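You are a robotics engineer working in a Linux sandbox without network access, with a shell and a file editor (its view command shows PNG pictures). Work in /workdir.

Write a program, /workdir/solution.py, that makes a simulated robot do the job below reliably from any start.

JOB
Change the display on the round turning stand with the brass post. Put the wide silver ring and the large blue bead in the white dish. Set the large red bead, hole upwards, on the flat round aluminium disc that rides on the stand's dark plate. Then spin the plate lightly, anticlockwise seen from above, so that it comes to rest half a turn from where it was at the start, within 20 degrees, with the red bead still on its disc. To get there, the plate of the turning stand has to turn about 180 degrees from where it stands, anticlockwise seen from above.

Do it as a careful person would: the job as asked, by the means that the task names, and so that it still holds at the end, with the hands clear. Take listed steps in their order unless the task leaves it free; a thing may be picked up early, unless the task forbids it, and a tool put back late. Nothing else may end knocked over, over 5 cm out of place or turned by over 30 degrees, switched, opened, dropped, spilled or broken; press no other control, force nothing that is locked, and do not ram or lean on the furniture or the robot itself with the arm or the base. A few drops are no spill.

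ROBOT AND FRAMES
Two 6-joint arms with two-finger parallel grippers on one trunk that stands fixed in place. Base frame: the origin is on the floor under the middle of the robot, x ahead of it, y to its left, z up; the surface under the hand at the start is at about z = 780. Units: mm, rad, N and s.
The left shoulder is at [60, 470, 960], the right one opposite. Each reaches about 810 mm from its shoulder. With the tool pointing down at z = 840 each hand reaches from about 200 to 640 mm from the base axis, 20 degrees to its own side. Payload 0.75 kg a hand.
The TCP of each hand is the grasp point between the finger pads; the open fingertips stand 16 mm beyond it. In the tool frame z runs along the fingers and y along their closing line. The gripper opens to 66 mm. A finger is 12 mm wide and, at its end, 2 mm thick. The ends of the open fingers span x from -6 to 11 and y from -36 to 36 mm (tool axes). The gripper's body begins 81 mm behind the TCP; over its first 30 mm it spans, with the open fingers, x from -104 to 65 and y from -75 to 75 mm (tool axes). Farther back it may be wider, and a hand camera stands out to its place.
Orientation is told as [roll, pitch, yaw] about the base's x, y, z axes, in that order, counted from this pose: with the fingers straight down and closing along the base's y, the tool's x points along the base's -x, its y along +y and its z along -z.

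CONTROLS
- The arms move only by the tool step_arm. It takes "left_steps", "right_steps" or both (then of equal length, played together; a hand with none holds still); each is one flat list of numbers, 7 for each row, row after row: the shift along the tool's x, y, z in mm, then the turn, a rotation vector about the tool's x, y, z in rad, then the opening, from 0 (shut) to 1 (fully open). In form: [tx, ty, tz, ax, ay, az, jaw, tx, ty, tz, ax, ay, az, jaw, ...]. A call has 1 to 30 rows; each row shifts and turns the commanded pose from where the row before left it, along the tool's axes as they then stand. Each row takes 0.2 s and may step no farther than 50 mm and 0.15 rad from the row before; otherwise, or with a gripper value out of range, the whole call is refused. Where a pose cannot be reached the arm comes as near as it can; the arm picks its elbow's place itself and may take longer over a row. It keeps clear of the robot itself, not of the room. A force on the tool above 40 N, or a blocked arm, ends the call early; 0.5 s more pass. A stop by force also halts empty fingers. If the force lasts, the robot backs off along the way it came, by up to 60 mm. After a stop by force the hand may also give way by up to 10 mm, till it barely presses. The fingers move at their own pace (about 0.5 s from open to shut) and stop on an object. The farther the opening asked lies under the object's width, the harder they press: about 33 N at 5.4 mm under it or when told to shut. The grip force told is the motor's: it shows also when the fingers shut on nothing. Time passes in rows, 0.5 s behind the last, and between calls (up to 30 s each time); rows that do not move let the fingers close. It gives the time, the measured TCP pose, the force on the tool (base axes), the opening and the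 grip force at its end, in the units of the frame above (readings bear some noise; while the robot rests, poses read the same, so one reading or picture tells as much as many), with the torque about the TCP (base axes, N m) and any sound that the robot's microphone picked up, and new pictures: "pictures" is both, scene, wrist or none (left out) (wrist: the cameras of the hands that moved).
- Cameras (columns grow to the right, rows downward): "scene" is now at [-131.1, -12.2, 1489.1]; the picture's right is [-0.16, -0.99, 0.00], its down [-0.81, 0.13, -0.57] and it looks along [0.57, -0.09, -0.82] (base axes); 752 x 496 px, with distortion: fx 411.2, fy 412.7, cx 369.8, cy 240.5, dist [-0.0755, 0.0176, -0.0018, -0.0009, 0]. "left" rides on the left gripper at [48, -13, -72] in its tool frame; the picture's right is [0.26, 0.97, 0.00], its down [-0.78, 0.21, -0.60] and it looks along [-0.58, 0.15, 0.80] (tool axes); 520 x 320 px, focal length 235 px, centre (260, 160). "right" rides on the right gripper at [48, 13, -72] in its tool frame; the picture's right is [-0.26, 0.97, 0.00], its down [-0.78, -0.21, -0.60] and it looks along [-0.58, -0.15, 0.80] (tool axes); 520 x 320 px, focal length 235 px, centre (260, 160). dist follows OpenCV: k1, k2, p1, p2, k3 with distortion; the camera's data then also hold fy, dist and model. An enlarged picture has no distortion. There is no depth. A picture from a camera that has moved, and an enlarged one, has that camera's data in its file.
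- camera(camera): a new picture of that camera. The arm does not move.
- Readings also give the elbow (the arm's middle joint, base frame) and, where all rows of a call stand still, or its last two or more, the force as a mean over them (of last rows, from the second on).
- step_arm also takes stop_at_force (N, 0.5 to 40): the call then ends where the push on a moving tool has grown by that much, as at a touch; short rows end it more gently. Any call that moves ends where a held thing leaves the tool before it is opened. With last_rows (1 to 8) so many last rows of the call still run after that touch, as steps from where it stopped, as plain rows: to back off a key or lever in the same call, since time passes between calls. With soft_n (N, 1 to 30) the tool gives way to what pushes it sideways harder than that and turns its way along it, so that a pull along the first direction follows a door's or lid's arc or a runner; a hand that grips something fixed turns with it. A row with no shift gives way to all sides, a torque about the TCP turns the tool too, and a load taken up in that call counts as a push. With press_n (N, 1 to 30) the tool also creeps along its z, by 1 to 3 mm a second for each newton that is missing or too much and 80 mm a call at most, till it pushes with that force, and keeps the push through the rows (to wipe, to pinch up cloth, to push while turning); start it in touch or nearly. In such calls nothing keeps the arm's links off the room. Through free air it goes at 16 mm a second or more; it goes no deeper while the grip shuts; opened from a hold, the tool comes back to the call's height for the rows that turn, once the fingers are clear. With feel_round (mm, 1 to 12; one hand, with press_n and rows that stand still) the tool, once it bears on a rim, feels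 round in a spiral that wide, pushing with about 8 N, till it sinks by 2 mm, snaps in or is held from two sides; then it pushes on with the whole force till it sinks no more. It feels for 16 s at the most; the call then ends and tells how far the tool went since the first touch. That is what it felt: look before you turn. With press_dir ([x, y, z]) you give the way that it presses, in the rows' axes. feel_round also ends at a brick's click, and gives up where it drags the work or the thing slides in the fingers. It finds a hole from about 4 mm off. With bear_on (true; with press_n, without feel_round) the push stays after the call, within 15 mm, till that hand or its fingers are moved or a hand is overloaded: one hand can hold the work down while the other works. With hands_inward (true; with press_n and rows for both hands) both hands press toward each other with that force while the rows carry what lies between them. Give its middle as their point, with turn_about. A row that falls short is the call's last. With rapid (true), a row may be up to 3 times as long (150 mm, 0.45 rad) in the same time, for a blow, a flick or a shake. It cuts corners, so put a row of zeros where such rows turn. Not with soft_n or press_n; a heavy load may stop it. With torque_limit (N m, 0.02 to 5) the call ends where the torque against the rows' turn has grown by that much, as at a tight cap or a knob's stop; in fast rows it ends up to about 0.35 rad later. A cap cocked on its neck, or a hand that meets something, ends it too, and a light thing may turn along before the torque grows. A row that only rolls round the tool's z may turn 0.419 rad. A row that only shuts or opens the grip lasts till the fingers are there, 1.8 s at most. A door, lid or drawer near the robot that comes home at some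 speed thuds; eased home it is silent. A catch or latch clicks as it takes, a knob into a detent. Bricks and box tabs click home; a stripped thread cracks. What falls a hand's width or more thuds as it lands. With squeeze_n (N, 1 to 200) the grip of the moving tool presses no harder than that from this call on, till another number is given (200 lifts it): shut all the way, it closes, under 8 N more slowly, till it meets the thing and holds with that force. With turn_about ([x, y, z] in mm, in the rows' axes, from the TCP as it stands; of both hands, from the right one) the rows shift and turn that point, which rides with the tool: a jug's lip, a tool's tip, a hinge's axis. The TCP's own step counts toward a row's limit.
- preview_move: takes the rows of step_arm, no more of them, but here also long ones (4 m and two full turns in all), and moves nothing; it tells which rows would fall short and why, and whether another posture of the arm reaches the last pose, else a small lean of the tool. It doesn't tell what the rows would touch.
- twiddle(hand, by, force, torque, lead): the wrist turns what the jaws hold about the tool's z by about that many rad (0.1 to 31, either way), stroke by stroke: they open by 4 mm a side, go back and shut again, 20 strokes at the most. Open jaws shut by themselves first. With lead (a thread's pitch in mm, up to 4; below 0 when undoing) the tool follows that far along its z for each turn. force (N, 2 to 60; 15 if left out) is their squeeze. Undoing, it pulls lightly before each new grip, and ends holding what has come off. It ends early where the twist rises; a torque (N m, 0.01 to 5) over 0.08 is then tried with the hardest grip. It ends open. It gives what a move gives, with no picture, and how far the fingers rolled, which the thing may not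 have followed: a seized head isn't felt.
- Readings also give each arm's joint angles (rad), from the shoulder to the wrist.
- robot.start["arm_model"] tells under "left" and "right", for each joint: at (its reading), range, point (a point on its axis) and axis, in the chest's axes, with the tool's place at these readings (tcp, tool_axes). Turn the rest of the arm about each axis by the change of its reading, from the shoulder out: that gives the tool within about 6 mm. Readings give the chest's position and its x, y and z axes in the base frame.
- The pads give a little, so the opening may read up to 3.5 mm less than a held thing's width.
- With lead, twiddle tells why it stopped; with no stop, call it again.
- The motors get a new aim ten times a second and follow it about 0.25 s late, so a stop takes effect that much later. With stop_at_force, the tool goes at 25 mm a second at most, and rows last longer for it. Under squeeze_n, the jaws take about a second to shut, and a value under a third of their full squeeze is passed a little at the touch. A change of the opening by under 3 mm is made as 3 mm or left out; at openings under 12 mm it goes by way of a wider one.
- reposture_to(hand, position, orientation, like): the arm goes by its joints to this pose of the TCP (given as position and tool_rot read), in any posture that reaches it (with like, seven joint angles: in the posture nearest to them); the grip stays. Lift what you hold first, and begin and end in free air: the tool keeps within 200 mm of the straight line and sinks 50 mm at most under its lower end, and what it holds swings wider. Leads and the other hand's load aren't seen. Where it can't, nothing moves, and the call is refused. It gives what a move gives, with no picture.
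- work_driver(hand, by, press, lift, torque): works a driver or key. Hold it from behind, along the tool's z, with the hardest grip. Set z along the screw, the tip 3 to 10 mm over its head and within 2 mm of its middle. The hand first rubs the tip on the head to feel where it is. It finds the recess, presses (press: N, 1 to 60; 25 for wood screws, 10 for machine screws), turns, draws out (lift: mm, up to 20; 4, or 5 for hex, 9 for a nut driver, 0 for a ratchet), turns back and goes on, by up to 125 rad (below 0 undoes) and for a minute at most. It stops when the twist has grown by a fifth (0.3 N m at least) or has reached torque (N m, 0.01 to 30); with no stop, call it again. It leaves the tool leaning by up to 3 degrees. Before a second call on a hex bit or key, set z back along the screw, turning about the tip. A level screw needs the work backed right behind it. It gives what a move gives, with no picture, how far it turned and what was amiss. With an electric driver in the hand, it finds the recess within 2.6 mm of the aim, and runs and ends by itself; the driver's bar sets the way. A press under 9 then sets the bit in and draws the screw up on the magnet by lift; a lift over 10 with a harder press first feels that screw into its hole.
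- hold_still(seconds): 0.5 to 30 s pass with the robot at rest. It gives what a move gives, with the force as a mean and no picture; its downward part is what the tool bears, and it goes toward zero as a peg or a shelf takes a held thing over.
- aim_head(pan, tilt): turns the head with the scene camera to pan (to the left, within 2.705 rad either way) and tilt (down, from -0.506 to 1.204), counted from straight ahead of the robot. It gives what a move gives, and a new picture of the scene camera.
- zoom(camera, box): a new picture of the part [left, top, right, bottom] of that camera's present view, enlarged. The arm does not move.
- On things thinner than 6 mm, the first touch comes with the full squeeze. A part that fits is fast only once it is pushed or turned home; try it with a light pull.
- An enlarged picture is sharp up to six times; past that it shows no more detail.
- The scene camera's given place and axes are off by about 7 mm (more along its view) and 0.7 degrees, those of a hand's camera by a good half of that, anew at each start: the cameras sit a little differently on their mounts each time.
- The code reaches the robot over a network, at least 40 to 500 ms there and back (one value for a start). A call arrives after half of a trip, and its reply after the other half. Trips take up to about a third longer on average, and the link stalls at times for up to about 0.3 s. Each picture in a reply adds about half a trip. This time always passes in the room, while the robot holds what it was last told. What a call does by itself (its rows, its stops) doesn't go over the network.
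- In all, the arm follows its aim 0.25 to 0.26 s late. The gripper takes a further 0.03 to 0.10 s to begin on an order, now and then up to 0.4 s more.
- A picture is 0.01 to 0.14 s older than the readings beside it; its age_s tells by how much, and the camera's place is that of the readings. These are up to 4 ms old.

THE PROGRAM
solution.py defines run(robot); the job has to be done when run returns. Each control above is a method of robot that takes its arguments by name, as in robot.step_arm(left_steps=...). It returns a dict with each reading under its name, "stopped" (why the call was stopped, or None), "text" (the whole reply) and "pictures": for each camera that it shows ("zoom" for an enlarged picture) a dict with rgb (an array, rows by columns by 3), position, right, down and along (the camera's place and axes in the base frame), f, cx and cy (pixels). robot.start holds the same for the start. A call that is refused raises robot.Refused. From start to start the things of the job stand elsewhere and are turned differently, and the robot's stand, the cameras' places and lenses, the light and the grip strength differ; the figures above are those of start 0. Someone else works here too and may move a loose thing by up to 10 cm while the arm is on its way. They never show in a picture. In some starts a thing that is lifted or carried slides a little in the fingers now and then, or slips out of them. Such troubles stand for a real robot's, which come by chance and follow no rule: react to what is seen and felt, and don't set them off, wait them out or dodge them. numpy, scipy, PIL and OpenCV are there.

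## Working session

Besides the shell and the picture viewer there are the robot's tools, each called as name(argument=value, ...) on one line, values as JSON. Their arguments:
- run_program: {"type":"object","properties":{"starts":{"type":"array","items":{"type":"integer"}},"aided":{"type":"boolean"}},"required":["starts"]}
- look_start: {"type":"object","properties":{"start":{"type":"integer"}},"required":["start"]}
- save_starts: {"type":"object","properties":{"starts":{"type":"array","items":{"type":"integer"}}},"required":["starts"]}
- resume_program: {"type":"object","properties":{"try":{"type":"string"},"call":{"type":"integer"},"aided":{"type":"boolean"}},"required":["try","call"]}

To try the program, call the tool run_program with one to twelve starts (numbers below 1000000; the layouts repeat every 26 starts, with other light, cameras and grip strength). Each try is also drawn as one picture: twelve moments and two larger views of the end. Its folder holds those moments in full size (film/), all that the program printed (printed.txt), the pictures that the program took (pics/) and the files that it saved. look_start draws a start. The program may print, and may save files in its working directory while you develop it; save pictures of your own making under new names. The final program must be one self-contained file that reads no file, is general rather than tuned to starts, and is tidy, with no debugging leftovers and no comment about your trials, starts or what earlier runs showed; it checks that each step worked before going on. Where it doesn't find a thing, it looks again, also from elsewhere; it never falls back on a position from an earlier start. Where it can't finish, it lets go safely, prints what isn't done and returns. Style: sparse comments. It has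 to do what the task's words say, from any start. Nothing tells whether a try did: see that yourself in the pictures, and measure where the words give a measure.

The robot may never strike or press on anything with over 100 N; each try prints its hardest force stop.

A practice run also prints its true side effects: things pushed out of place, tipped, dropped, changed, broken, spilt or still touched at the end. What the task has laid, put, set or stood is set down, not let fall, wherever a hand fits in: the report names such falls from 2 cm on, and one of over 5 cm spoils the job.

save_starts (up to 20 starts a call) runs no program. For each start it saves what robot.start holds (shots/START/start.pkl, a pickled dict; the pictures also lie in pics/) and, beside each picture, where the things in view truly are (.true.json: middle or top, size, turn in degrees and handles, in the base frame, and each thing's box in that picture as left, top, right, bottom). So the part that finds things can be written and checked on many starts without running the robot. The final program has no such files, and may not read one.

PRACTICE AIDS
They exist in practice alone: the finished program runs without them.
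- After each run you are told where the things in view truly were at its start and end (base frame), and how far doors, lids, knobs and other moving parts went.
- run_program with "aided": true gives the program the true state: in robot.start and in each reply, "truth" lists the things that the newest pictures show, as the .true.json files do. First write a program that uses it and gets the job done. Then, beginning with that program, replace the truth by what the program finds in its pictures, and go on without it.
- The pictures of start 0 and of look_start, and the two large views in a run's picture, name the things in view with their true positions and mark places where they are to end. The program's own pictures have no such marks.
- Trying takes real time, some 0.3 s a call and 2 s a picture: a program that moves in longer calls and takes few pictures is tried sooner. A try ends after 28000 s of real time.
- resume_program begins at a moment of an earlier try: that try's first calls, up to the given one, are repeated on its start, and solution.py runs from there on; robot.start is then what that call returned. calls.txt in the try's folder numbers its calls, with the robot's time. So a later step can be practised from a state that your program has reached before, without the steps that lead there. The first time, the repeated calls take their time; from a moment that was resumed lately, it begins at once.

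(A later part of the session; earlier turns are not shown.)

run_program(starts=[1,3,7,11,12,14], aided=true)

```text
start 1: the program ran to its end; ended at 236 s after 144 calls; force stops 0; side effects: none; picture: runs/017_start1/film.png
truly, at the start (base frame, mm): wide silver ring middle [424.0, 27.0, 815.0], turned -93.0 degrees; trinket dish middle [325.0, 216.0, 792.0], turned 73.0 degrees; large blue ceramic bead middle [447.0, -13.0, 819.0], turned 90.0 degrees; large red ceramic bead middle [395.0, -157.0, 787.0], turned 25.0 degrees; aluminium pendant blank middle [367.0, 19.0, 813.0], turned 178.0 degrees; plate of the turning stand middle [410.0, 0.0, 813.0], turned to 0.0 degrees (shut 0.0, open 360.0); turning display stand middle [410.0, 0.0, 790.0], turned -90.0 degrees; start key of the UV lamp middle [615.0, 125.0, 869.0], slid to -0.0 (shut 0.0, open 2.0); silver flower link middle [609.0, -202.0, 789.0], turned -114.0 degrees; tray of the UV lamp middle [615.0, 165.0, 802.0], slid to 0.0 (shut 0.0, open 92.0); mould of pink resin gel middle [555.0, 300.0, 788.0], turned -90.0 degrees; UV resin lamp middle [645.0, 165.0, 824.0], turned -90.0 degrees; spool of rust brown waxed thread middle [660.0, -255.0, 805.0], turned -90.0 degrees; spool of purple and white waxed thread middle [661.0, -356.0, 805.0], turned -90.0 degrees; bead box middle [680.0, -300.0, 805.0], turned -90.0 degrees; spool of black waxed thread middle [701.0, -278.0, 804.0], turned -90.0 degrees
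truly, at the end (base frame, mm): wide silver ring middle [336.0, 204.0, 791.0], turned -26.0 degrees; trinket dish middle [325.0, 216.0, 792.0], turned 73.0 degrees; large blue ceramic bead middle [318.0, 222.0, 795.0], turned 39.0 degrees; large red ceramic bead middle [452.0, -15.0, 822.0], turned -175.0 degrees; aluminium pendant blank middle [455.0, -15.0, 813.0], turned 4.0 degrees; plate of the turning stand middle [410.0, -1.0, 813.0], turned to 186.4 degrees (shut 0.0, open 360.0); mould of pink resin gel middle [555.0, 300.0, 788.0], turned -90.0 degrees; brass bangle middle [380.0, -600.0, 784.0], turned -90.0 degrees; pink thread end middle [551.0, -237.0, 784.0]; lever of the embossing press middle [627.0, 452.0, 1015.0], turned to -0.0 degrees (shut 0.0, open 76.0); ram of the press middle [625.0, 490.0, 927.0], slid to -0.0 (shut 0.0, open 40.0); turning display stand middle [410.0, -1.0, 790.0], turned -90.0 degrees; start key of the UV lamp middle [615.0, 125.0, 869.0], slid to -0.0 (shut 0.0, open 2.0); tray of the UV lamp middle [615.0, 165.0, 802.0], slid to 0.0 (shut 0.0, open 92.0); spool of purple and white waxed thread middle [661.0, -356.0, 805.0], turned -90.0 degrees; UV resin lamp middle [645.0, 165.0, 824.0], turned -90.0 degrees
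truly, parts that move: plate of the turning stand turns from 0 (shut) to 360 (open) degrees: 0 at the start, -3.3 to 186.4 on the way, 186.4 at the end; start key of the UV lamp slides from 0 (shut) to 2 (open) mm: -0 at the start, -0 to -0 on the way, -0 at the end; tray of the UV lamp slides from 0 (shut) to 92 (open) mm: 0 at the start, 0 to 0 on the way, 0 at the end; lever of the embossing press turns from 0 (shut) to 76 (open) degrees: -0 at the start, -0 to -0 on the way, -0 at the end; ram of the press slides from 0 (shut) to 40 (open) mm: -0 at the start, -0 to -0 on the way, -0 at the end
] rest [ 0 12] cam [-1.72 -0.4  -2.27] tgt [ 1.72 -0.35]
 look 20 red [45 48] rest [0 7] cam [ 0.46  0.09 -1.56] tgt [-0.83 -0.27]
* touch -1.88
 look 21 red [45 48] rest [ 0 18] cam [-0.01 -0.01 -0.2 ] tgt [0.11 0.31]
* closed 17.0 [-0.72  0.95  0.72]
 look 22 disc [34 34] rest [68 76] cam [-0.28 -0.72  1.96] tgt [-0.6  1. ]
 look 23 disc [28 28] rest [58 67] cam [-0.1  -0.09 -0.22] tgt [-0.02  0.01]
* set 2.49 [1.87 1.24 2.49]
TRUE ring [336 204 791] 0; dish [325 216 792] 0; blue [318 222 795] 0; red [371  21 822] 0; disc [368  21 813] 0; stand [410   0 813] -2.5;
 look 24 stand [68 75] rest [86 86] cam [-1.17  0.29  1.97] tgt [ 0.05 -0.04]
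 look 25 stand [59 77] rest [63 63] cam [ 0.28 -0.43  0.1 ] tgt [-0.09  0.14]
* knob 24.4 [0.21 0.58 0.29]
TRUE ring [336 204 791] 0; dish [325 216 792] 0; blue [318 222 795] 0; red [452 -15 822] 0; disc [455 -15 813] 0; stand [410  -1 813] 186.4;

start 3: the program ran to its end; ended at 184 s after 119 calls; force stops 0; side effects: none; picture: runs/017_start3/film.png
truly, at the start (base frame, mm): wide silver ring middle [388.0, -38.0, 815.0], turned -44.0 degrees; trinket dish middle [265.0, 103.0, 792.0], turned 73.0 degrees; large blue ceramic bead middle [391.0, -83.0, 819.0], turned -67.0 degrees; large red ceramic bead middle [309.0, -235.0, 787.0], turned -67.0 degrees; aluminium pendant blank middle [318.0, -50.0, 813.0], turned -90.0 degrees; plate of the turning stand middle [360.0, -50.0, 813.0], turned to -0.0 degrees (shut 0.0, open 360.0); turning display stand middle [360.0, -50.0, 790.0], turned -90.0 degrees; start key of the UV lamp middle [565.0, 75.0, 869.0], slid to -0.0 (shut 0.0, open 2.0); tray of the UV lamp middle [565.0, 115.0, 802.0], slid to 0.0 (shut 0.0, open 92.0); UV resin lamp middle [595.0, 115.0, 824.0], turned -90.0 degrees; mould of pink resin gel middle [505.0, 250.0, 788.0], turned -90.0 degrees; spool of rust brown waxed thread middle [610.0, -305.0, 805.0], turned -90.0 degrees; spool of purple and white waxed thread middle [611.0, -406.0, 805.0], turned -90.0 degrees; bead box middle [630.0, -350.0, 805.0], turned -90.0 degrees; spool of black waxed thread middle [651.0, -328.0, 804.0], turned -90.0 degrees
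truly, at the end (base frame, mm): wide silver ring middle [268.0, 83.0, 791.0], turned -3.0 degrees; trinket dish middle [265.0, 103.0, 792.0], turned 73.0 degrees; large blue ceramic bead middle [278.0, 115.0, 795.0], turned -88.0 degrees; large red ceramic bead middle [400.0, -54.0, 822.0], turned 82.0 degrees; aluminium pendant blank middle [401.0, -54.0, 813.0], turned 85.0 degrees; plate of the turning stand middle [360.0, -50.0, 813.0], turned to 173.4 degrees (shut 0.0, open 360.0); lever of the embossing press middle [577.0, 402.0, 1015.0], turned to -0.0 degrees (shut 0.0, open 76.0); mould of pink resin gel middle [505.0, 250.0, 788.0], turned -90.0 degrees; ram of the press middle [575.0, 440.0, 927.0], slid to -0.0 (shut 0.0, open 40.0); silver flower link middle [559.0, -251.0, 789.0], turned -114.0 degrees; turning display stand middle [360.0, -50.0, 790.0], turned -90.0 degrees; brass bangle middle [330.0, -650.0, 784.0], turned -90.0 degrees; spool of rust brown waxed thread middle [610.0, -305.0, 805.0], turned -90.0 degrees; spool of purple and white waxed thread middle [611.0, -406.0, 805.0], turned -90.0 degrees; bead box middle [630.0, -350.0, 805.0], turned -90.0 degrees; tray of the UV lamp middle [565.0, 115.0, 802.0], slid to 0.0 (shut 0.0, open 92.0)
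truly, parts that move: plate of the turning stand turns from 0 (shut) to 360 (open) degrees: -0 at the start, -15.4 to 173.4 on the way, 173.4 at the end; start key of the UV lamp slides from 0 (shut) to 2 (open) mm: -0 at the start, -0 to -0 on the way, -0 at the end; tray of the UV lamp slides from 0 (shut) to 92 (open) mm: 0 at the start, 0 to 0 on the way, 0 at the end; lever of the embossing press turns from 0 (shut) to 76 (open) degrees: -0 at the start, -0 to -0 on the way, -0 at the end; ram of the press slides from 0 (shut) to 40 (open) mm: -0 at the start, -0 to -0 on the way, -0 at the end
st [ 6 63] cam [-0.26  0.17 -0.77] tgt [-0.8  -2.53]
 look 15 red [38 48] rest [ 12 105] cam [0.1  0.49 0.06] tgt [-0.03  0.75]
* touch -0.18
 look 16 red [38 48] rest [ 13 112] cam [ 0.09  0.16 -0.17] tgt [0.07 0.33]
* closed 16.9 [ 0.6   0.01 -0.04]
 look 17 disc [29 29] rest [81 93] cam [0.42 0.08 0.26] tgt [-0.96  0.86]
 look 18 disc [25 25] rest [76 83] cam [ 0.02  0.08 -0.03] tgt [0.   0.01]
* set 1.88 [0.84 2.47 1.88]
TRUE ring [268  83 791] 0; dish [265 103 792] 0; blue [278 115 795] 0; red [320 -40 822] 0; disc [319 -40 813] 0; stand [360 -50 813] -15.2;
 look 19 stand [85 96] rest [94 96] cam [-0.26 -0.12  1.66] tgt [ 0.04 -0.02]
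 look 20 stand [71 83] rest [90 90] cam [-0.09  0.1  -0.28] tgt [ 0.   -0.06]
* knob 23.6 [ 0.3  -0.1   0.13]
TRUE ring [268  83 791] 0; dish [265 103 792] 0; blue [278 115 795] 0; red [400 -54 822] 0; disc [401 -54 813] 0; stand [360 -50 813] 173.4;

start 7: the program ran to its end; ended at 173 s after 106 calls; force stops 0; side effects: none; picture: runs/017_start7/film.png
truly, at the start (base frame, mm): wide silver ring middle [409.0, -50.0, 815.0], turned 13.0 degrees; trinket dish middle [277.0, 130.0, 792.0], turned -54.0 degrees; large blue ceramic bead middle [360.0, -100.0, 819.0], turned 41.0 degrees; large red ceramic bead middle [262.0, -262.0, 787.0], turned -110.0 degrees; aluminium pendant blank middle [318.0, -50.0, 813.0], turned -90.0 degrees; plate of the turning stand middle [360.0, -50.0, 813.0], turned to -0.0 degrees (shut 0.0, open 360.0); turning display stand middle [360.0, -50.0, 790.0], turned -90.0 degrees; start key of the UV lamp middle [565.0, 75.0, 869.0], slid to -0.0 (shut 0.0, open 2.0); tray of the UV lamp middle [565.0, 115.0, 802.0], slid to 0.0 (shut 0.0, open 92.0); UV resin lamp middle [595.0, 115.0, 824.0], turned -90.0 degrees; mould of pink resin gel middle [505.0, 250.0, 788.0], turned -90.0 degrees; silver flower link middle [559.0, -252.0, 789.0], turned -114.0 degrees; silver flower link middle [572.0, -244.0, 788.0], turned -42.0 degrees; spool of rust brown waxed thread middle [610.0, -305.0, 805.0], turned -90.0 degrees; spool of purple and white waxed thread middle [611.0, -406.0, 805.0], turned -90.0 degrees; bead box middle [630.0, -350.0, 805.0], turned -90.0 degrees
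truly, at the end (base frame, mm): wide silver ring middle [291.0, 145.0, 791.0], turned -37.0 degrees; trinket dish middle [277.0, 130.0, 792.0], turned -54.0 degrees; large blue ceramic bead middle [280.0, 118.0, 795.0], turned 65.0 degrees; large red ceramic bead middle [398.0, -58.0, 822.0], turned 22.0 degrees; aluminium pendant blank middle [401.0, -58.0, 813.0], turned 80.0 degrees; plate of the turning stand middle [359.0, -50.0, 813.0], turned to 170.2 degrees (shut 0.0, open 360.0); lever of the embossing press middle [577.0, 402.0, 1015.0], turned to -0.0 degrees (shut 0.0, open 76.0); mould of pink resin gel middle [505.0, 250.0, 788.0], turned -90.0 degrees; ram of the press middle [575.0, 440.0, 927.0], slid to -0.0 (shut 0.0, open 40.0); turning display stand middle [359.0, -50.0, 790.0], turned -90.0 degrees; brass bangle middle [330.0, -650.0, 784.0], turned -90.0 degrees; spool of rust brown waxed thread middle [610.0, -305.0, 805.0], turned -90.0 degrees; spool of purple and white waxed thread middle [611.0, -406.0, 805.0], turned -90.0 degrees; bead box middle [630.0, -350.0, 805.0], turned -90.0 degrees; tray of the UV lamp middle [565.0, 115.0, 802.0], slid to 0.0 (shut 0.0, open 92.0); start key of the UV lamp middle [565.0, 75.0, 869.0], slid to -0.0 (shut 0.0, open 2.0)
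truly, parts that move: plate of the turning stand turns from 0 (shut) to 360 (open) degrees: -0 at the start, -0 to 170.2 on the way, 170.2 at the end; start key of the UV lamp slides from 0 (shut) to 2 (open) mm: -0 at the start, -0 to -0 on the way, -0 at the end; tray of the UV lamp slides from 0 (shut) to 92 (open) mm: 0 at the start, 0 to 0 on the way, 0 at the end; lever of the embossing press turns from 0 (shut) to 76 (open) degrees: -0 at the start, -0 to -0 on the way, -0 at the end; ram of the press slides from 0 (shut) to 40 (open) mm: -0 at the start, -0 to -0 on the way, -0 at the end
 [ 36 172] cam [-0.47  0.32 -0.65] tgt [-0.02 -1.54]
 look 13 red [37 48] rest [ 35 163] cam [ 0.11  0.09 -0.4 ] tgt [-0.45  0.08]
* touch 0.58
 look 14 red [37 48] rest [ 35 173] cam [ 0.09 -0.01 -0.26] tgt [0.11 0.36]
* closed 17.1 [ 0.01  0.8  -0.06]
 look 15 disc [26 26] rest [78 91] cam [ 0.44 -1.04  0.11] tgt [-0.53  0.14]
 look 16 disc [24 24] rest [72 83] cam [ 0.08 -0.07 -0.1 ] tgt [-0.07 -0.02]
* set 0.43 [1.42 2.46 0.43]
TRUE ring [291 145 791] 0; dish [277 130 792] 0; blue [280 118 795] 0; red [321 -52 822] 0; disc [318 -54 813] 0; stand [360 -50 813] 5.3;
 look 17 stand [91 97] rest [96 96] cam [ 0.03 -0.47  1.41] tgt [0.04 0.04]
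 look 18 stand [75 84] rest [95 96] cam [ 0.01 -0.   -0.16] tgt [ 0.   -0.01]
* knob 23.7 [0.95 0.63 0.1 ]
TRUE ring [291 145 791] 0; dish [277 130 792] 0; blue [280 118 795] 0; red [398 -58 822] 0; disc [401 -58 813] 0; stand [359 -50 813] 170.2;

start 11: the program ran to its end; ended at 203 s after 122 calls; force stops 0; side effects: none; picture: runs/017_start11/film.png
truly, at the start (base frame, mm): wide silver ring middle [460.0, 10.0, 815.0], turned 6.0 degrees; trinket dish middle [378.0, 221.0, 792.0], turned -41.0 degrees; large blue ceramic bead middle [402.0, 63.0, 819.0], turned -141.0 degrees; large red ceramic bead middle [355.0, -95.0, 787.0], turned 122.0 degrees; aluminium pendant blank middle [376.0, 1.0, 813.0], turned 131.0 degrees; plate of the turning stand middle [410.0, 0.0, 813.0], turned to -0.0 degrees (shut 0.0, open 360.0); turning display stand middle [410.0, 0.0, 790.0], turned -90.0 degrees; start key of the UV lamp middle [615.0, 125.0, 869.0], slid to -0.0 (shut 0.0, open 2.0); tray of the UV lamp middle [615.0, 165.0, 802.0], slid to 0.0 (shut 0.0, open 92.0); mould of pink resin gel middle [555.0, 300.0, 788.0], turned -90.0 degrees; UV resin lamp middle [645.0, 165.0, 824.0], turned -90.0 degrees; silver moon charm middle [613.0, -247.0, 791.0], turned -65.0 degrees; spool of rust brown waxed thread middle [660.0, -255.0, 805.0], turned -90.0 degrees; lever of the embossing press middle [627.0, 452.0, 1015.0], turned to -0.0 degrees (shut 0.0, open 76.0)
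truly, at the end (base frame, mm): wide silver ring middle [387.0, 211.0, 791.0], turned 74.0 degrees; trinket dish middle [379.0, 222.0, 792.0], turned -40.0 degrees; large blue ceramic bead middle [370.0, 231.0, 795.0], turned -131.0 degrees; large red ceramic bead middle [444.0, -8.0, 822.0], turned -105.0 degrees; aluminium pendant blank middle [445.0, -6.0, 813.0], turned -55.0 degrees; plate of the turning stand middle [411.0, -2.0, 813.0], turned to 173.8 degrees (shut 0.0, open 360.0); brass bangle middle [380.0, -600.0, 784.0], turned -90.0 degrees; mould of pink resin gel middle [555.0, 300.0, 788.0], turned -90.0 degrees; pink thread end middle [551.0, -237.0, 784.0]; lever of the embossing press middle [627.0, 452.0, 1015.0], turned to -0.0 degrees (shut 0.0, open 76.0); ram of the press middle [625.0, 490.0, 927.0], slid to -0.0 (shut 0.0, open 40.0); turning display stand middle [411.0, -2.0, 790.0], turned -90.0 degrees; start key of the UV lamp middle [615.0, 125.0, 869.0], slid to -0.0 (shut 0.0, open 2.0); spool of purple and white waxed thread middle [661.0, -356.0, 805.0], turned -90.0 degrees; tray of the UV lamp middle [615.0, 165.0, 802.0], slid to 0.0 (shut 0.0, open 92.0); spool of rust brown waxed thread middle [660.0, -255.0, 805.0], turned -90.0 degrees
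truly, parts that move: plate of the turning stand turns from 0 (shut) to 360 (open) degrees: -0 at the start, -2.6 to 173.8 on the way, 173.8 at the end; start key of the UV lamp slides from 0 (shut) to 2 (open) mm: -0 at the start, -0 to -0 on the way, -0 at the end; tray of the UV lamp slides from 0 (shut) to 92 (open) mm: 0 at the start, 0 to 0 on the way, 0 at the end; lever of the embossing press turns from 0 (shut) to 76 (open) degrees: -0 at the start, -0 to -0 on the way, -0 at the end; ram of the press slides from 0 (shut) to 40 (open) mm: -0 at the start, -0 to -0 on the way, -0 at the end
[ 90 116] cam [ 1.28  0.08 -0.84] tgt [-0.79 -1.32]
 look 15 red [38 48] rest [ 96 145] cam [ 0.38  0.32 -0.02] tgt [ 0.46 -0.22]
* touch 0.16
 look 16 red [37 48] rest [ 82 169] cam [0.07 0.03 0.05] tgt [-0.08  0.22]
* closed 17.0 [0.38 1.11 1.47]
 look 17 disc [32 32] rest [73 83] cam [-0.34  1.03  0.2 ] tgt [-0.81  0.35]
 look 18 disc [26 26] rest [76 87] cam [-0.12 -0.12  0.05] tgt [-0.01  0.19]
* set 2.24 [-0.3   1.13  2.24]
TRUE ring [387 211 791] 0; dish [379 222 792] 0; blue [370 231 795] 0; red [376   2 822] 0; disc [376   0 813] 0; stand [410   0 813] 0.9;
 look 19 stand [50 67] rest [47 47] cam [0.06 0.02 1.12] tgt [ 0.04 -0.02]
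 look 20 stand [48 63] rest [49 49] cam [ 0.3  -0.59  0.4 ] tgt [-0.01  0.15]
* knob 24.3 [-0.26  0.18  3.65]
TRUE ring [387 211 791] 0; dish [379 222 792] 0; blue [370 231 795] 0; red [444  -8 822] 0; disc [445  -6 813] 0; stand [411  -2 813] 173.8;

start 12: the program ran to its end; ended at 269 s after 159 calls; force stops 0; side effects: none; picture: runs/017_start12/film.png
truly, at the start (base frame, mm): wide silver ring middle [355.0, -3.0, 815.0], turned 27.0 degrees; trinket dish middle [441.0, 106.0, 792.0], turned -18.0 degrees; large blue ceramic bead middle [394.0, -96.0, 819.0], turned -128.0 degrees; large red ceramic bead middle [232.0, -130.0, 787.0], turned 138.0 degrees; aluminium pendant blank middle [324.0, -64.0, 813.0], turned -55.0 degrees; plate of the turning stand middle [360.0, -50.0, 813.0], turned to 0.0 degrees (shut 0.0, open 360.0); turning display stand middle [360.0, -50.0, 790.0], turned -90.0 degrees; start key of the UV lamp middle [565.0, 75.0, 869.0], slid to -0.0 (shut 0.0, open 2.0); tray of the UV lamp middle [565.0, 115.0, 802.0], slid to 0.0 (shut 0.0, open 92.0); UV resin lamp middle [595.0, 115.0, 824.0], turned -90.0 degrees; mould of pink resin gel middle [505.0, 250.0, 788.0], turned -90.0 degrees; lever of the embossing press middle [577.0, 402.0, 1015.0], turned to -0.0 degrees (shut 0.0, open 76.0); spool of rust brown waxed thread middle [610.0, -305.0, 805.0], turned -90.0 degrees; order card middle [695.0, -95.0, 784.0], turned -90.0 degrees; spool of purple and white waxed thread middle [611.0, -406.0, 805.0], turned -90.0 degrees; ram of the press middle [575.0, 440.0, 927.0], slid to -0.0 (shut 0.0, open 40.0)
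truly, at the end (base frame, mm): wide silver ring middle [430.0, 116.0, 791.0], turned 65.0 degrees; trinket dish middle [441.0, 106.0, 792.0], turned -18.0 degrees; large blue ceramic bead middle [452.0, 94.0, 795.0], turned -118.0 degrees; large red ceramic bead middle [396.0, -41.0, 822.0], turned -79.0 degrees; aluminium pendant blank middle [398.0, -39.0, 813.0], turned 119.0 degrees; plate of the turning stand middle [360.0, -50.0, 813.0], turned to 174.1 degrees (shut 0.0, open 360.0); lever of the embossing press middle [577.0, 402.0, 1015.0], turned to -0.0 degrees (shut 0.0, open 76.0); mould of pink resin gel middle [505.0, 250.0, 788.0], turned -90.0 degrees; ram of the press middle [575.0, 440.0, 927.0], slid to -0.0 (shut 0.0, open 40.0); turning display stand middle [360.0, -50.0, 790.0], turned -90.0 degrees; brass bangle middle [330.0, -650.0, 784.0], turned -90.0 degrees; spool of rust brown waxed thread middle [610.0, -305.0, 805.0], turned -90.0 degrees; spool of purple and white waxed thread middle [611.0, -406.0, 805.0], turned -90.0 degrees; bead box middle [630.0, -350.0, 805.0], turned -90.0 degrees; tray of the UV lamp middle [565.0, 115.0, 802.0], slid to 0.0 (shut 0.0, open 92.0); start key of the UV lamp middle [565.0, 75.0, 869.0], slid to -0.0 (shut 0.0, open 2.0)
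truly, parts that move: plate of the turning stand turns from 0 (shut) to 360 (open) degrees: 0 at the start, -6.5 to 174.1 on the way, 174.1 at the end; start key of the UV lamp slides from 0 (shut) to 2 (open) mm: -0 at the start, -0 to -0 on the way, -0 at the end; tray of the UV lamp slides from 0 (shut) to 92 (open) mm: 0 at the start, 0 to 0 on the way, 0 at the end; lever of the embossing press turns from 0 (shut) to 76 (open) degrees: -0 at the start, -0 to -0 on the way, -0 at the end; ram of the press slides from 0 (shut) to 40 (open) mm: -0 at the start, -0 to -0 on the way, -0 at the end
 cam [-0.53 -0.19 -0.53] tgt [-1.05 -0.53]
 look 20 red [35 48] rest [226 284] cam [ 0.09 -0.61 -0.04] tgt [-0.08 -0.03]
* touch 1.0
 look 21 red [39 48] rest [143 210] cam [ 0.06 -0.05 -0.06] tgt [ 0.52 -0.12]
* closed 16.7 [0.37 0.38 0.85]
 look 22 disc [28 28] rest [ 78 101] cam [ 0.33 -0.52  0.38] tgt [-0.51  0.53]
 look 23 disc [24 24] rest [ 72 101] cam [ 0.09 -0.13 -0.06] tgt [-0.1  -0.01]
* set 0.58 [0.3  2.53 0.58]
TRUE ring [430 116 791] 0; dish [441 106 792] 0; blue [452  94 795] 0; red [324 -59 822] 0; disc [323 -61 813] 0; stand [360 -50 813] -5.6;
 look 24 stand [84 91] rest [119 119] cam [ 1.14 -0.2   0.92] tgt [-0.05 -0.03]
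 look 25 stand [63 78] rest [112 115] cam [-0.15 -0.12  0.05] tgt [0.04 0.02]
* knob 23.8 [-0.44  0.73  0.12]
TRUE ring [430 116 791] 0; dish [441 106 792] 0; blue [452  94 795] 0; red [396 -41 822] 0; disc [398 -39 813] 0; stand [360 -50 813] 174.1;

start 14: the program ran to its end; ended at 394 s after 209 calls; force stops 0; side effects: none; picture: runs/017_start14/film.png
truly, at the start (base frame, mm): wide silver ring middle [409.0, 38.0, 815.0], turned -150.0 degrees; trinket dish middle [458.0, 164.0, 792.0], turned 16.0 degrees; large red ceramic bead middle [392.0, -142.0, 787.0], turned 49.0 degrees; aluminium pendant blank middle [356.0, 6.0, 813.0], turned -93.0 degrees; plate of the turning stand middle [410.0, 0.0, 813.0], turned to 0.0 degrees (shut 0.0, open 360.0); turning display stand middle [410.0, 0.0, 790.0], turned -90.0 degrees; start key of the UV lamp middle [615.0, 125.0, 869.0], slid to -0.0 (shut 0.0, open 2.0); mould of pink resin gel middle [555.0, 300.0, 788.0], turned -90.0 degrees; tray of the UV lamp middle [615.0, 165.0, 802.0], slid to 0.0 (shut 0.0, open 92.0); UV resin lamp middle [645.0, 165.0, 824.0], turned -90.0 degrees; lever of the embossing press middle [627.0, 452.0, 1015.0], turned to -0.0 degrees (shut 0.0, open 76.0)
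truly, at the end (base frame, mm): wide silver ring middle [467.0, 153.0, 791.0], turned -125.0 degrees; trinket dish middle [458.0, 164.0, 792.0], turned 16.0 degrees; large blue ceramic bead middle [451.0, 172.0, 795.0], turned -18.0 degrees; large red ceramic bead middle [465.0, -1.0, 822.0], turned -149.0 degrees; aluminium pendant blank middle [466.0, 1.0, 813.0], turned 96.0 degrees; plate of the turning stand middle [411.0, -2.0, 813.0], turned to 187.4 degrees (shut 0.0, open 360.0); brass bangle middle [380.0, -600.0, 784.0], turned -90.0 degrees; mould of pink resin gel middle [555.0, 300.0, 788.0], turned -90.0 degrees; pink thread end middle [551.0, -237.0, 784.0]; lever of the embossing press middle [627.0, 452.0, 1015.0], turned to -0.0 degrees (shut 0.0, open 76.0); ram of the press middle [625.0, 490.0, 927.0], slid to -0.0 (shut 0.0, open 40.0); turning display stand middle [411.0, -2.0, 790.0], turned -90.0 degrees; start key of the UV lamp middle [615.0, 125.0, 869.0], slid to -0.0 (shut 0.0, open 2.0); spool of purple and white waxed thread middle [661.0, -356.0, 805.0], turned -90.0 degrees; tray of the UV lamp middle [615.0, 165.0, 802.0], slid to 0.0 (shut 0.0, open 92.0); spool of rust brown waxed thread middle [660.0, -255.0, 805.0], turned -90.0 degrees
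truly, parts that move: plate of the turning stand turns from 0 (shut) to 360 (open) degrees: 0 at the start, -7 to 187.4 on the way, 187.4 at the end; start key of the UV lamp slides from 0 (shut) to 2 (open) mm: -0 at the start, -0 to -0 on the way, -0 at the end; tray of the UV lamp slides from 0 (shut) to 92 (open) mm: 0 at the start, 0 to 0 on the way, 0 at the end; lever of the embossing press turns from 0 (shut) to 76 (open) degrees: -0 at the start, -0 to -0 on the way, -0 at the end; ram of the press slides from 0 (shut) to 40 (open) mm: -0 at the start, -0 to -0 on the way, -0 at the end
4] cam [ 2.72 -0.59  0.63] tgt [-0.64 -1.69]
 look 29 red [28 48] rest [ 24 103] cam [ 0.42 -0.23 -0.15] tgt [-0.21  0.2 ]
* touch 1.23
 look 30 red [36 48] rest [ 33 151] cam [ 0.17  0.15 -0.06] tgt [0.72 0.2 ]
* closed 17.2 [-0.3   0.45  0.13]
 look 31 disc [29 29] rest [66 93] cam [-1.9   0.35 -0.12] tgt [-1.08  0.84]
 look 32 disc [20 22] rest [ 57 102] cam [-0.04  0.03 -0.25] tgt [-0.25  0.08]
* set 0.02 [-0.13  1.64  0.02]
TRUE ring [467 153 791] 0; dish [458 164 792] 0; red [357  13 822] 0; disc [357  11 813] 0; stand [410   0 813] -6.4; blue [451 172 795] 0;
 look 33 stand [67 73] rest [32 32] cam [-0.46 -0.86  0.1 ] tgt [ 0.05 -0.  ]
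 look 34 stand [69 74] rest [13 13] cam [ 0.47 -0.44  0.32] tgt [-0.05  0.05]
* knob 24.4 [2.46 0.2  2.34]
TRUE ring [467 153 791] 0; dish [458 164 792] 0; red [465  -1 822] 0; disc [466   1 813] 0; stand [411  -2 813] 187.4; blue [451 172 795] 0;
```

```bash
cd /workdir && ls && wc -l src/*.py && cat src/a_head.py src/b_vision.py
```

```text
build.py
dev.py
fitfinger.py
fitfinger2.py
lib0.py
mont.py
pics
runs
shots
show.sh
solution.py
src
start0
t1.py
t2.py
t3.py
t4.py
t5.py
tab.py
   75 src/a_head.py
  207 src/b_vision.py
  216 src/c_hand.py
   65 src/d_bench.py
   63 src/e_plan.py
  219 src/f_job.py
   26 src/x_aid.py
   15 src/x_dbg.py
   24 src/x_flick.py
   30 src/x_id.py
   42 src/x_knob.py
   23 src/x_rim.py
 1005 total
"""Change the display on the turning stand, then spin its plate half a turn."""
import itertools

import cv2
import numpy as np
from scipy.spatial.transform import Rotation

TABLE_Z, PLATE_Z, DISH_RIM_Z, DISH_FLOOR_Z = 780.0, 812.0, 804.0, 788.0
FELT_R, POST_R, KNOB_R, KNOB_LOW, KNOB_TOP = 70.3, 5.0, 12.0, 881.0, 905.0
RADIUS = {"stand": 75.0, "dish": 55.0, "disc": 19.0, "ring": 14.0, "blue": 9.0, "red": 9.0}
HALF = {"disc": 1.5, "ring": 3.0, "blue": 7.0, "red": 7.0}
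WORDS = {"stand": "the turning stand", "dish": "the white dish", "disc": "the aluminium disc",
         "ring": "the silver ring", "blue": "the blue bead", "red": "the red bead"}
CLUTTER_X, CLUTTER_Z = 512.0, 872.0

OPEN = {"ring": 40.0, "blue": 31.0, "red": 31.0}
GAP = {"ring": 0.0, "blue": 2.0, "red": 2.0}
STEEP = {"ring": 14.0, "blue": 6.0, "red": 6.0}
PITCHES = (-0.3, -0.15, 0.0, 0.15, 0.3, 0.45, 0.6, 0.75)
APPROACH, CARRY_Z, OVER_Z = 55.0, 836.0, 935.0
TWIRL, EARLY_RELEASE = 0.449, 0.12

TIP, TIP_HALF, WRIST_BACK, REACH = np.array([4.0, 0.0, 16.0]), 5.08, 216.0, 578.0
UP = np.array([0.0, 0.0, 1.0])
DOWNWARD = np.diag([-1.0, 1.0, -1.0])
JOINTS = [0, 1, 3, 4, 5, 6]

WARM, GREY = np.array([1.0, 0.0, -0.8]), np.array([0.33, 0.34, 0.33])
BLUE, RED, PALE = np.array([-1.0, 0.2, 0.8]), np.array([1.0, -1.0, 0.0]), np.array([-0.3, 0.0, 1.0])


class Unfinished(Exception):
    """The job cannot go on."""


class Setback(Exception):
    """A step went wrong; look again and repeat it."""


def rot(vector):
    return cv2.Rodrigues(np.asarray(vector, float))[0]


def rotvec(matrix):
    return Rotation.from_matrix(matrix).as_rotvec()


def norm(v):
    return np.linalg.norm(v, axis=-1)


def apart(a, b):
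    return norm(a[..., :2] - b[..., :2])


def unit(v):
    return v / np.maximum(norm(v), 1e-9)[..., None]


def at(point, z):
    return np.array([point[0], point[1], z], float)


def heading(angle):
    return np.stack([np.cos(angle), np.sin(angle), np.zeros_like(angle)], -1)


def bearing(v):
    return float(np.arctan2(v[1], v[0]))


def wrap(angle):
    return (angle + np.pi) % (2 * np.pi) - np.pi


# ---------------------------------------------------------------- pictures

class View:
    """A picture with its camera; the columns of `axes` are right, down and along."""

    def __init__(self, picture, position=None, axes=None):
        self.picture = picture
        self.rgb = picture["rgb"]
        self.position = np.array(picture["position"], float) if position is None else position
        self.axes = np.column_stack([picture[k] for k in ("right", "down", "along")]) if axes is None else axes
        self.focal = np.array([picture["f"], picture.get("fy", picture["f"])])
        self.centre = np.array([picture["cx"], picture["cy"]])
        self.size = np.array(self.rgb.shape[1::-1])

    def moved(self, change, pivot):
        turn = rot(change[3:6])
        return View(self.picture, pivot + change[:3] + turn @ (self.position - pivot), turn @ self.axes)

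    def project(self, points):
        local = (np.asarray(points, float) - self.position) @ self.axes
        xy = local[..., :2] / np.maximum(local[..., 2:], 1e-3)
        if self.picture.get("dist") is not None:
            k1, k2, p1, p2, k3 = self.picture["dist"]
            x, y = xy[..., 0], xy[..., 1]
            r2 = np.minimum(x * x + y * y, 2.5)
            gain = 1 + r2 * (k1 + r2 * (k2 + r2 * k3))
            xy = np.stack([x * gain + 2 * p1 * x * y + p2 * (r2 + 2 * x * x),
                           y * gain + 2 * p2 * x * y + p1 * (r2 + 2 * y * y)], -1)
        return self.centre + self.focal * xy

    def holds(self, pixels, margin=2.0):
        return np.all((pixels > margin) & (pixels < self.size - margin), axis=-1)

    def scale(self, point):
        return self.focal[0] / max((point - self.position) @ self.axes[:, 2], 1.0)

    def colours(self, pixels):
        if "smooth" not in self.picture:
            self.picture["smooth"] = cv2.GaussianBlur(self.rgb.astype(np.float32), (0, 0), 0.8)
        grid = np.clip(np.atleast_2d(pixels) - 0.5, -9, 9999).astype(np.float32)
        flat = grid.reshape(-1, grid.shape[-2], 2)
        seen = cv2.remap(self.picture["smooth"], flat, None, cv2.INTER_LINEAR, borderMode=cv2.BORDER_REPLICATE)
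        return seen.reshape(pixels.shape[:-1] + (3,))

    def plan(self, middle, half, step):
        """The picture laid on the level plane through `middle`: points, colours, visibility."""
        half = np.broadcast_to(half, 2)
        xs, ys = (np.arange(-h, h + step / 2, step) for h in half)
        points = middle + np.stack(np.broadcast_arrays(xs[:, None], ys[None], 0.0), -1)
        pixels = self.project(points)
        return points, self.colours(pixels), self.holds(pixels)


# An outline is (points, tangents, colour weights, width). With no width it is an edge that has more of the
# colour on its left; else it is the middle of a band that has more of it than both sides.

def circle(middle, radius, colour, count=60, normal=UP, width=0.0):
    first = unit(np.cross(normal, [0.13, 0.99, 0.07]))
    second = np.cross(normal, first)
    angle = np.linspace(0, 2 * np.pi, count, endpoint=False)[:, None]
    return (middle + radius * (first * np.cos(angle) + second * np.sin(angle)),
            second * np.cos(angle) - first * np.sin(angle), colour, width)


def line(start, end, colour, count):
    share = np.linspace(0, 1, count + 2)[1:-1, None]
    return start + share * (end - start), np.tile(unit(end - start), (count, 1)), colour, 0.0


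def bead_outline(view, middle, colour):
    toward = view.position - middle
    sine = RADIUS["red"] / norm(toward)
    points, *rest = circle(toward * sine ** 2, RADIUS["red"] * np.sqrt(1 - sine ** 2), colour, 48, unit(toward))
    points[:, 2] = np.clip(points[:, 2], -HALF["red"] - 0.3, HALF["red"] + 0.3)
    return [(middle + points, *rest)]


def shaft_outline(view, middle, radius, low, high, count):
    toward = at(view.position - middle, 0)
    swing = np.arccos(min(radius / norm(toward), 0.99))
    one, other = (middle + radius * heading(bearing(toward) + s) for s in (swing, -swing))
    return [line(at(one, low), at(one, high), WARM, count), line(at(other, high), at(other, low), WARM, count)]


def stand_outline(view, middle):
    return ([circle(at(middle, PLATE_Z), FELT_R, -WARM, 112)]
            + shaft_outline(view, middle, POST_R, PLATE_Z + 3, KNOB_LOW, 16)
            + shaft_outline(view, middle, KNOB_R, KNOB_LOW + 1, KNOB_TOP - 1, 6))


def behind_post(view, points, middle, margin=1.5):
    """Which of these points the post or its knob hides."""
    hidden = np.zeros(len(points), bool)
    ray = points - view.position
    for radius, low, high in ((POST_R, PLATE_Z, KNOB_LOW), (KNOB_R, KNOB_LOW, KNOB_TOP)):
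        share = (ray[:, :2] @ (middle - view.position)[:2]) / np.maximum(norm(ray[:, :2]) ** 2, 1e-6)
        drop = np.minimum(ray[:, 2], -1e-6)
        share = np.clip(share, (high + margin - view.position[2]) / drop, (low - margin - view.position[2]) / drop)
        near = norm((view.position + share[:, None] * ray - middle)[:, :2]) < radius + margin
        own = (norm((points - middle)[:, :2]) < radius + 0.5) & (points[:, 2] >= low)
        hidden |= near & (share > 0) & (share < 1) & ~own
    return hidden


def trace(view, outlines):
    """The outlines' points, their pixels and their outward directions in the picture."""
    points, tangents = (np.concatenate([o[i] for o in outlines]) for i in (0, 1))
    pixels = view.project(points)
    along = unit(view.project(points + 0.05 * tangents) - pixels)
    return points, pixels, np.stack([-along[:, 1], along[:, 0]], -1)


def contrast(view, outlines, pixels, outward, blur=1.0):
    """How strongly the picture shows the outlines at these pixels."""
    weights = np.concatenate([np.tile(o[2], (len(o[0]), 1)) for o in outlines])
    taps = np.concatenate([np.tile(np.array([-0.17, 0.17, -0.55, 0.55]) * o[3] * view.scale(o[0].mean(axis=0)) if o[3]
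                                   else [-blur, -blur, blur, blur], (len(o[0]), 1)) for o in outlines])
    seen = [np.sum(view.colours(pixels + tap[:, None] * outward) * weights, -1) for tap in taps.T]
    return (seen[0] + seen[1] - seen[2] - seen[3]) / 2


def find_edges(view, outlines, pixels, outward, reach):
    """Offset and contrast of the best edge across each outline point."""
    offsets = np.arange(-np.ceil(reach), np.ceil(reach) + 0.01, 0.5)
    fall = contrast(view, outlines, pixels + offsets[:, None, None] * outward, outward).T
    rows = np.arange(len(pixels))
    best = np.argmax((fall * np.exp(-0.5 * (offsets / reach) ** 2))[:, 1:-1], axis=1) + 1
    before, peak, after = (fall[rows, best + i] for i in (-1, 0, 1))
    shift = np.clip(0.5 * (before - after) / np.minimum(before - 2 * peak + after, -1e-6), -1.5, 1.5)
    return offsets[best] + 0.5 * shift, peak


def fit(model, spread, reach, hidden=None, start=None):
    """Fit model(x) -> (view, outlines) to the picture's edges; x has a normal prior about zero.

    Returns x, its covariance and, for each outline, how many points agree and how many are in view.
    """
    spread = np.asarray(spread, float)
    x = np.zeros(len(spread)) if start is None else np.array(start, float)
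    for reach_now in (reach, 0.7 * reach, 0.5 * reach, 3.0, 2.0, 2.0):
        reach_now = max(reach_now, 2.0)
        view, outlines = model(x)
        points, pixels, outward = trace(view, outlines)
        used = view.holds(pixels, 3)
        if hidden is not None:
            used &= ~hidden(view, points)
        offset, strength = find_edges(view, outlines, pixels, outward, reach_now)
        trust = used * np.clip((strength - 3) / 12, 0, 1)
        slopes = np.stack([np.sum((trace(*model(x + 0.01 * s))[1] - pixels) * outward, 1) / 0.01
                           for s in np.diag(spread)], 1)
        step = np.zeros(len(x))
        for _ in range(6):
            weight = trust / (1 + ((offset - slopes @ step) / (0.3 * reach_now)) ** 2) ** 1.5
            information = slopes.T @ (slopes * weight[:, None]) + np.eye(len(x))
            step = np.linalg.solve(information, slopes.T @ (weight * offset) - x / spread)
        x = x + step * spread
    slack = np.concatenate([np.full(len(o[0]), 2.0 if o[3] else 1.3) for o in outlines])
    agrees = (trust > 0.3) & (np.abs(offset - slopes @ step) < slack)
    cuts = np.cumsum([len(o[0]) for o in outlines])[:-1]
    counts = np.array([[a.sum(), u.sum()] for a, u in zip(np.split(agrees, cuts), np.split(used, cuts))])
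    return x, np.linalg.inv(information) * np.outer(spread, spread), counts


def best_shift(view, outlines, reach, step, hidden=None, blur=2.5):
    """The shift in pixels that best lays the outlines on the picture's edges."""
    points, pixels, outward = trace(view, outlines)
    span = np.arange(-reach, reach + 0.1, step)
    shifts = np.stack(np.meshgrid(span, span), -1).reshape(-1, 2)
    trial = pixels + shifts[:, None]
    fall = contrast(view, outlines, trial, outward, blur)
    used = view.holds(trial, 3)
    if hidden is not None:
        used &= ~hidden(view, points)
    score = np.sum(np.tanh(fall / 35) * used, axis=1) * np.exp(-0.1 * (norm(shifts) / reach) ** 2)
    return shifts[np.argmax(score)]


# ---------------------------------------------------------------- the hand's shape, about its fingertips

def hand_distance(points, opening, lens):
    """Rough distance from points (tool axes, from the middle of the fingertips) to the hand."""
    x, y, back = points[..., 0], np.abs(points[..., 1]) - opening / 2, -points[..., 2]

    def outside(*excess):
        excess = np.stack(excess, -1)
        return norm(np.maximum(excess, 0)) + np.minimum(excess.max(-1), 0)

    rise = np.clip(back, 0, 70)
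    finger = outside(0.93 * (np.abs(x) - 5.5 - 0.39 * rise),
                     np.maximum(0.11 * rise - y, 0.9 * (y - 2 - np.minimum(0.48 * rise, 29))), -back)
    rail = outside(np.abs(x + 2) - 38, np.abs(points[..., 1]) - 75, 97 - back)
    block = outside(np.abs(x + 70) - 36, np.abs(points[..., 1]) - 26, 97 - back)
    camera = norm(points - (lens + [5, 0, -7])) - 14
    return np.minimum(np.minimum(finger, rail), np.minimum(block, camera)), finger


def finger_outline(opening):
    outlines = []
    for side in (-1, 1):
        corners = np.array([[9.4, 14.3, -25], [5.06, 1.62, 0], [5.08, 0, 0], [-5.08, 0, 0], [-18.7, 3.95, -35]])
        corners = (corners + [0, opening / 2 - 0.12, 0]) * [1, side, 1]
        for i, count in ((0, 20), (2, 14), (3, 20)):
            ends = corners[i:i + 2][::side]
            outlines.append(line(ends[0], ends[1], -GREY, count))
    return outlines
```

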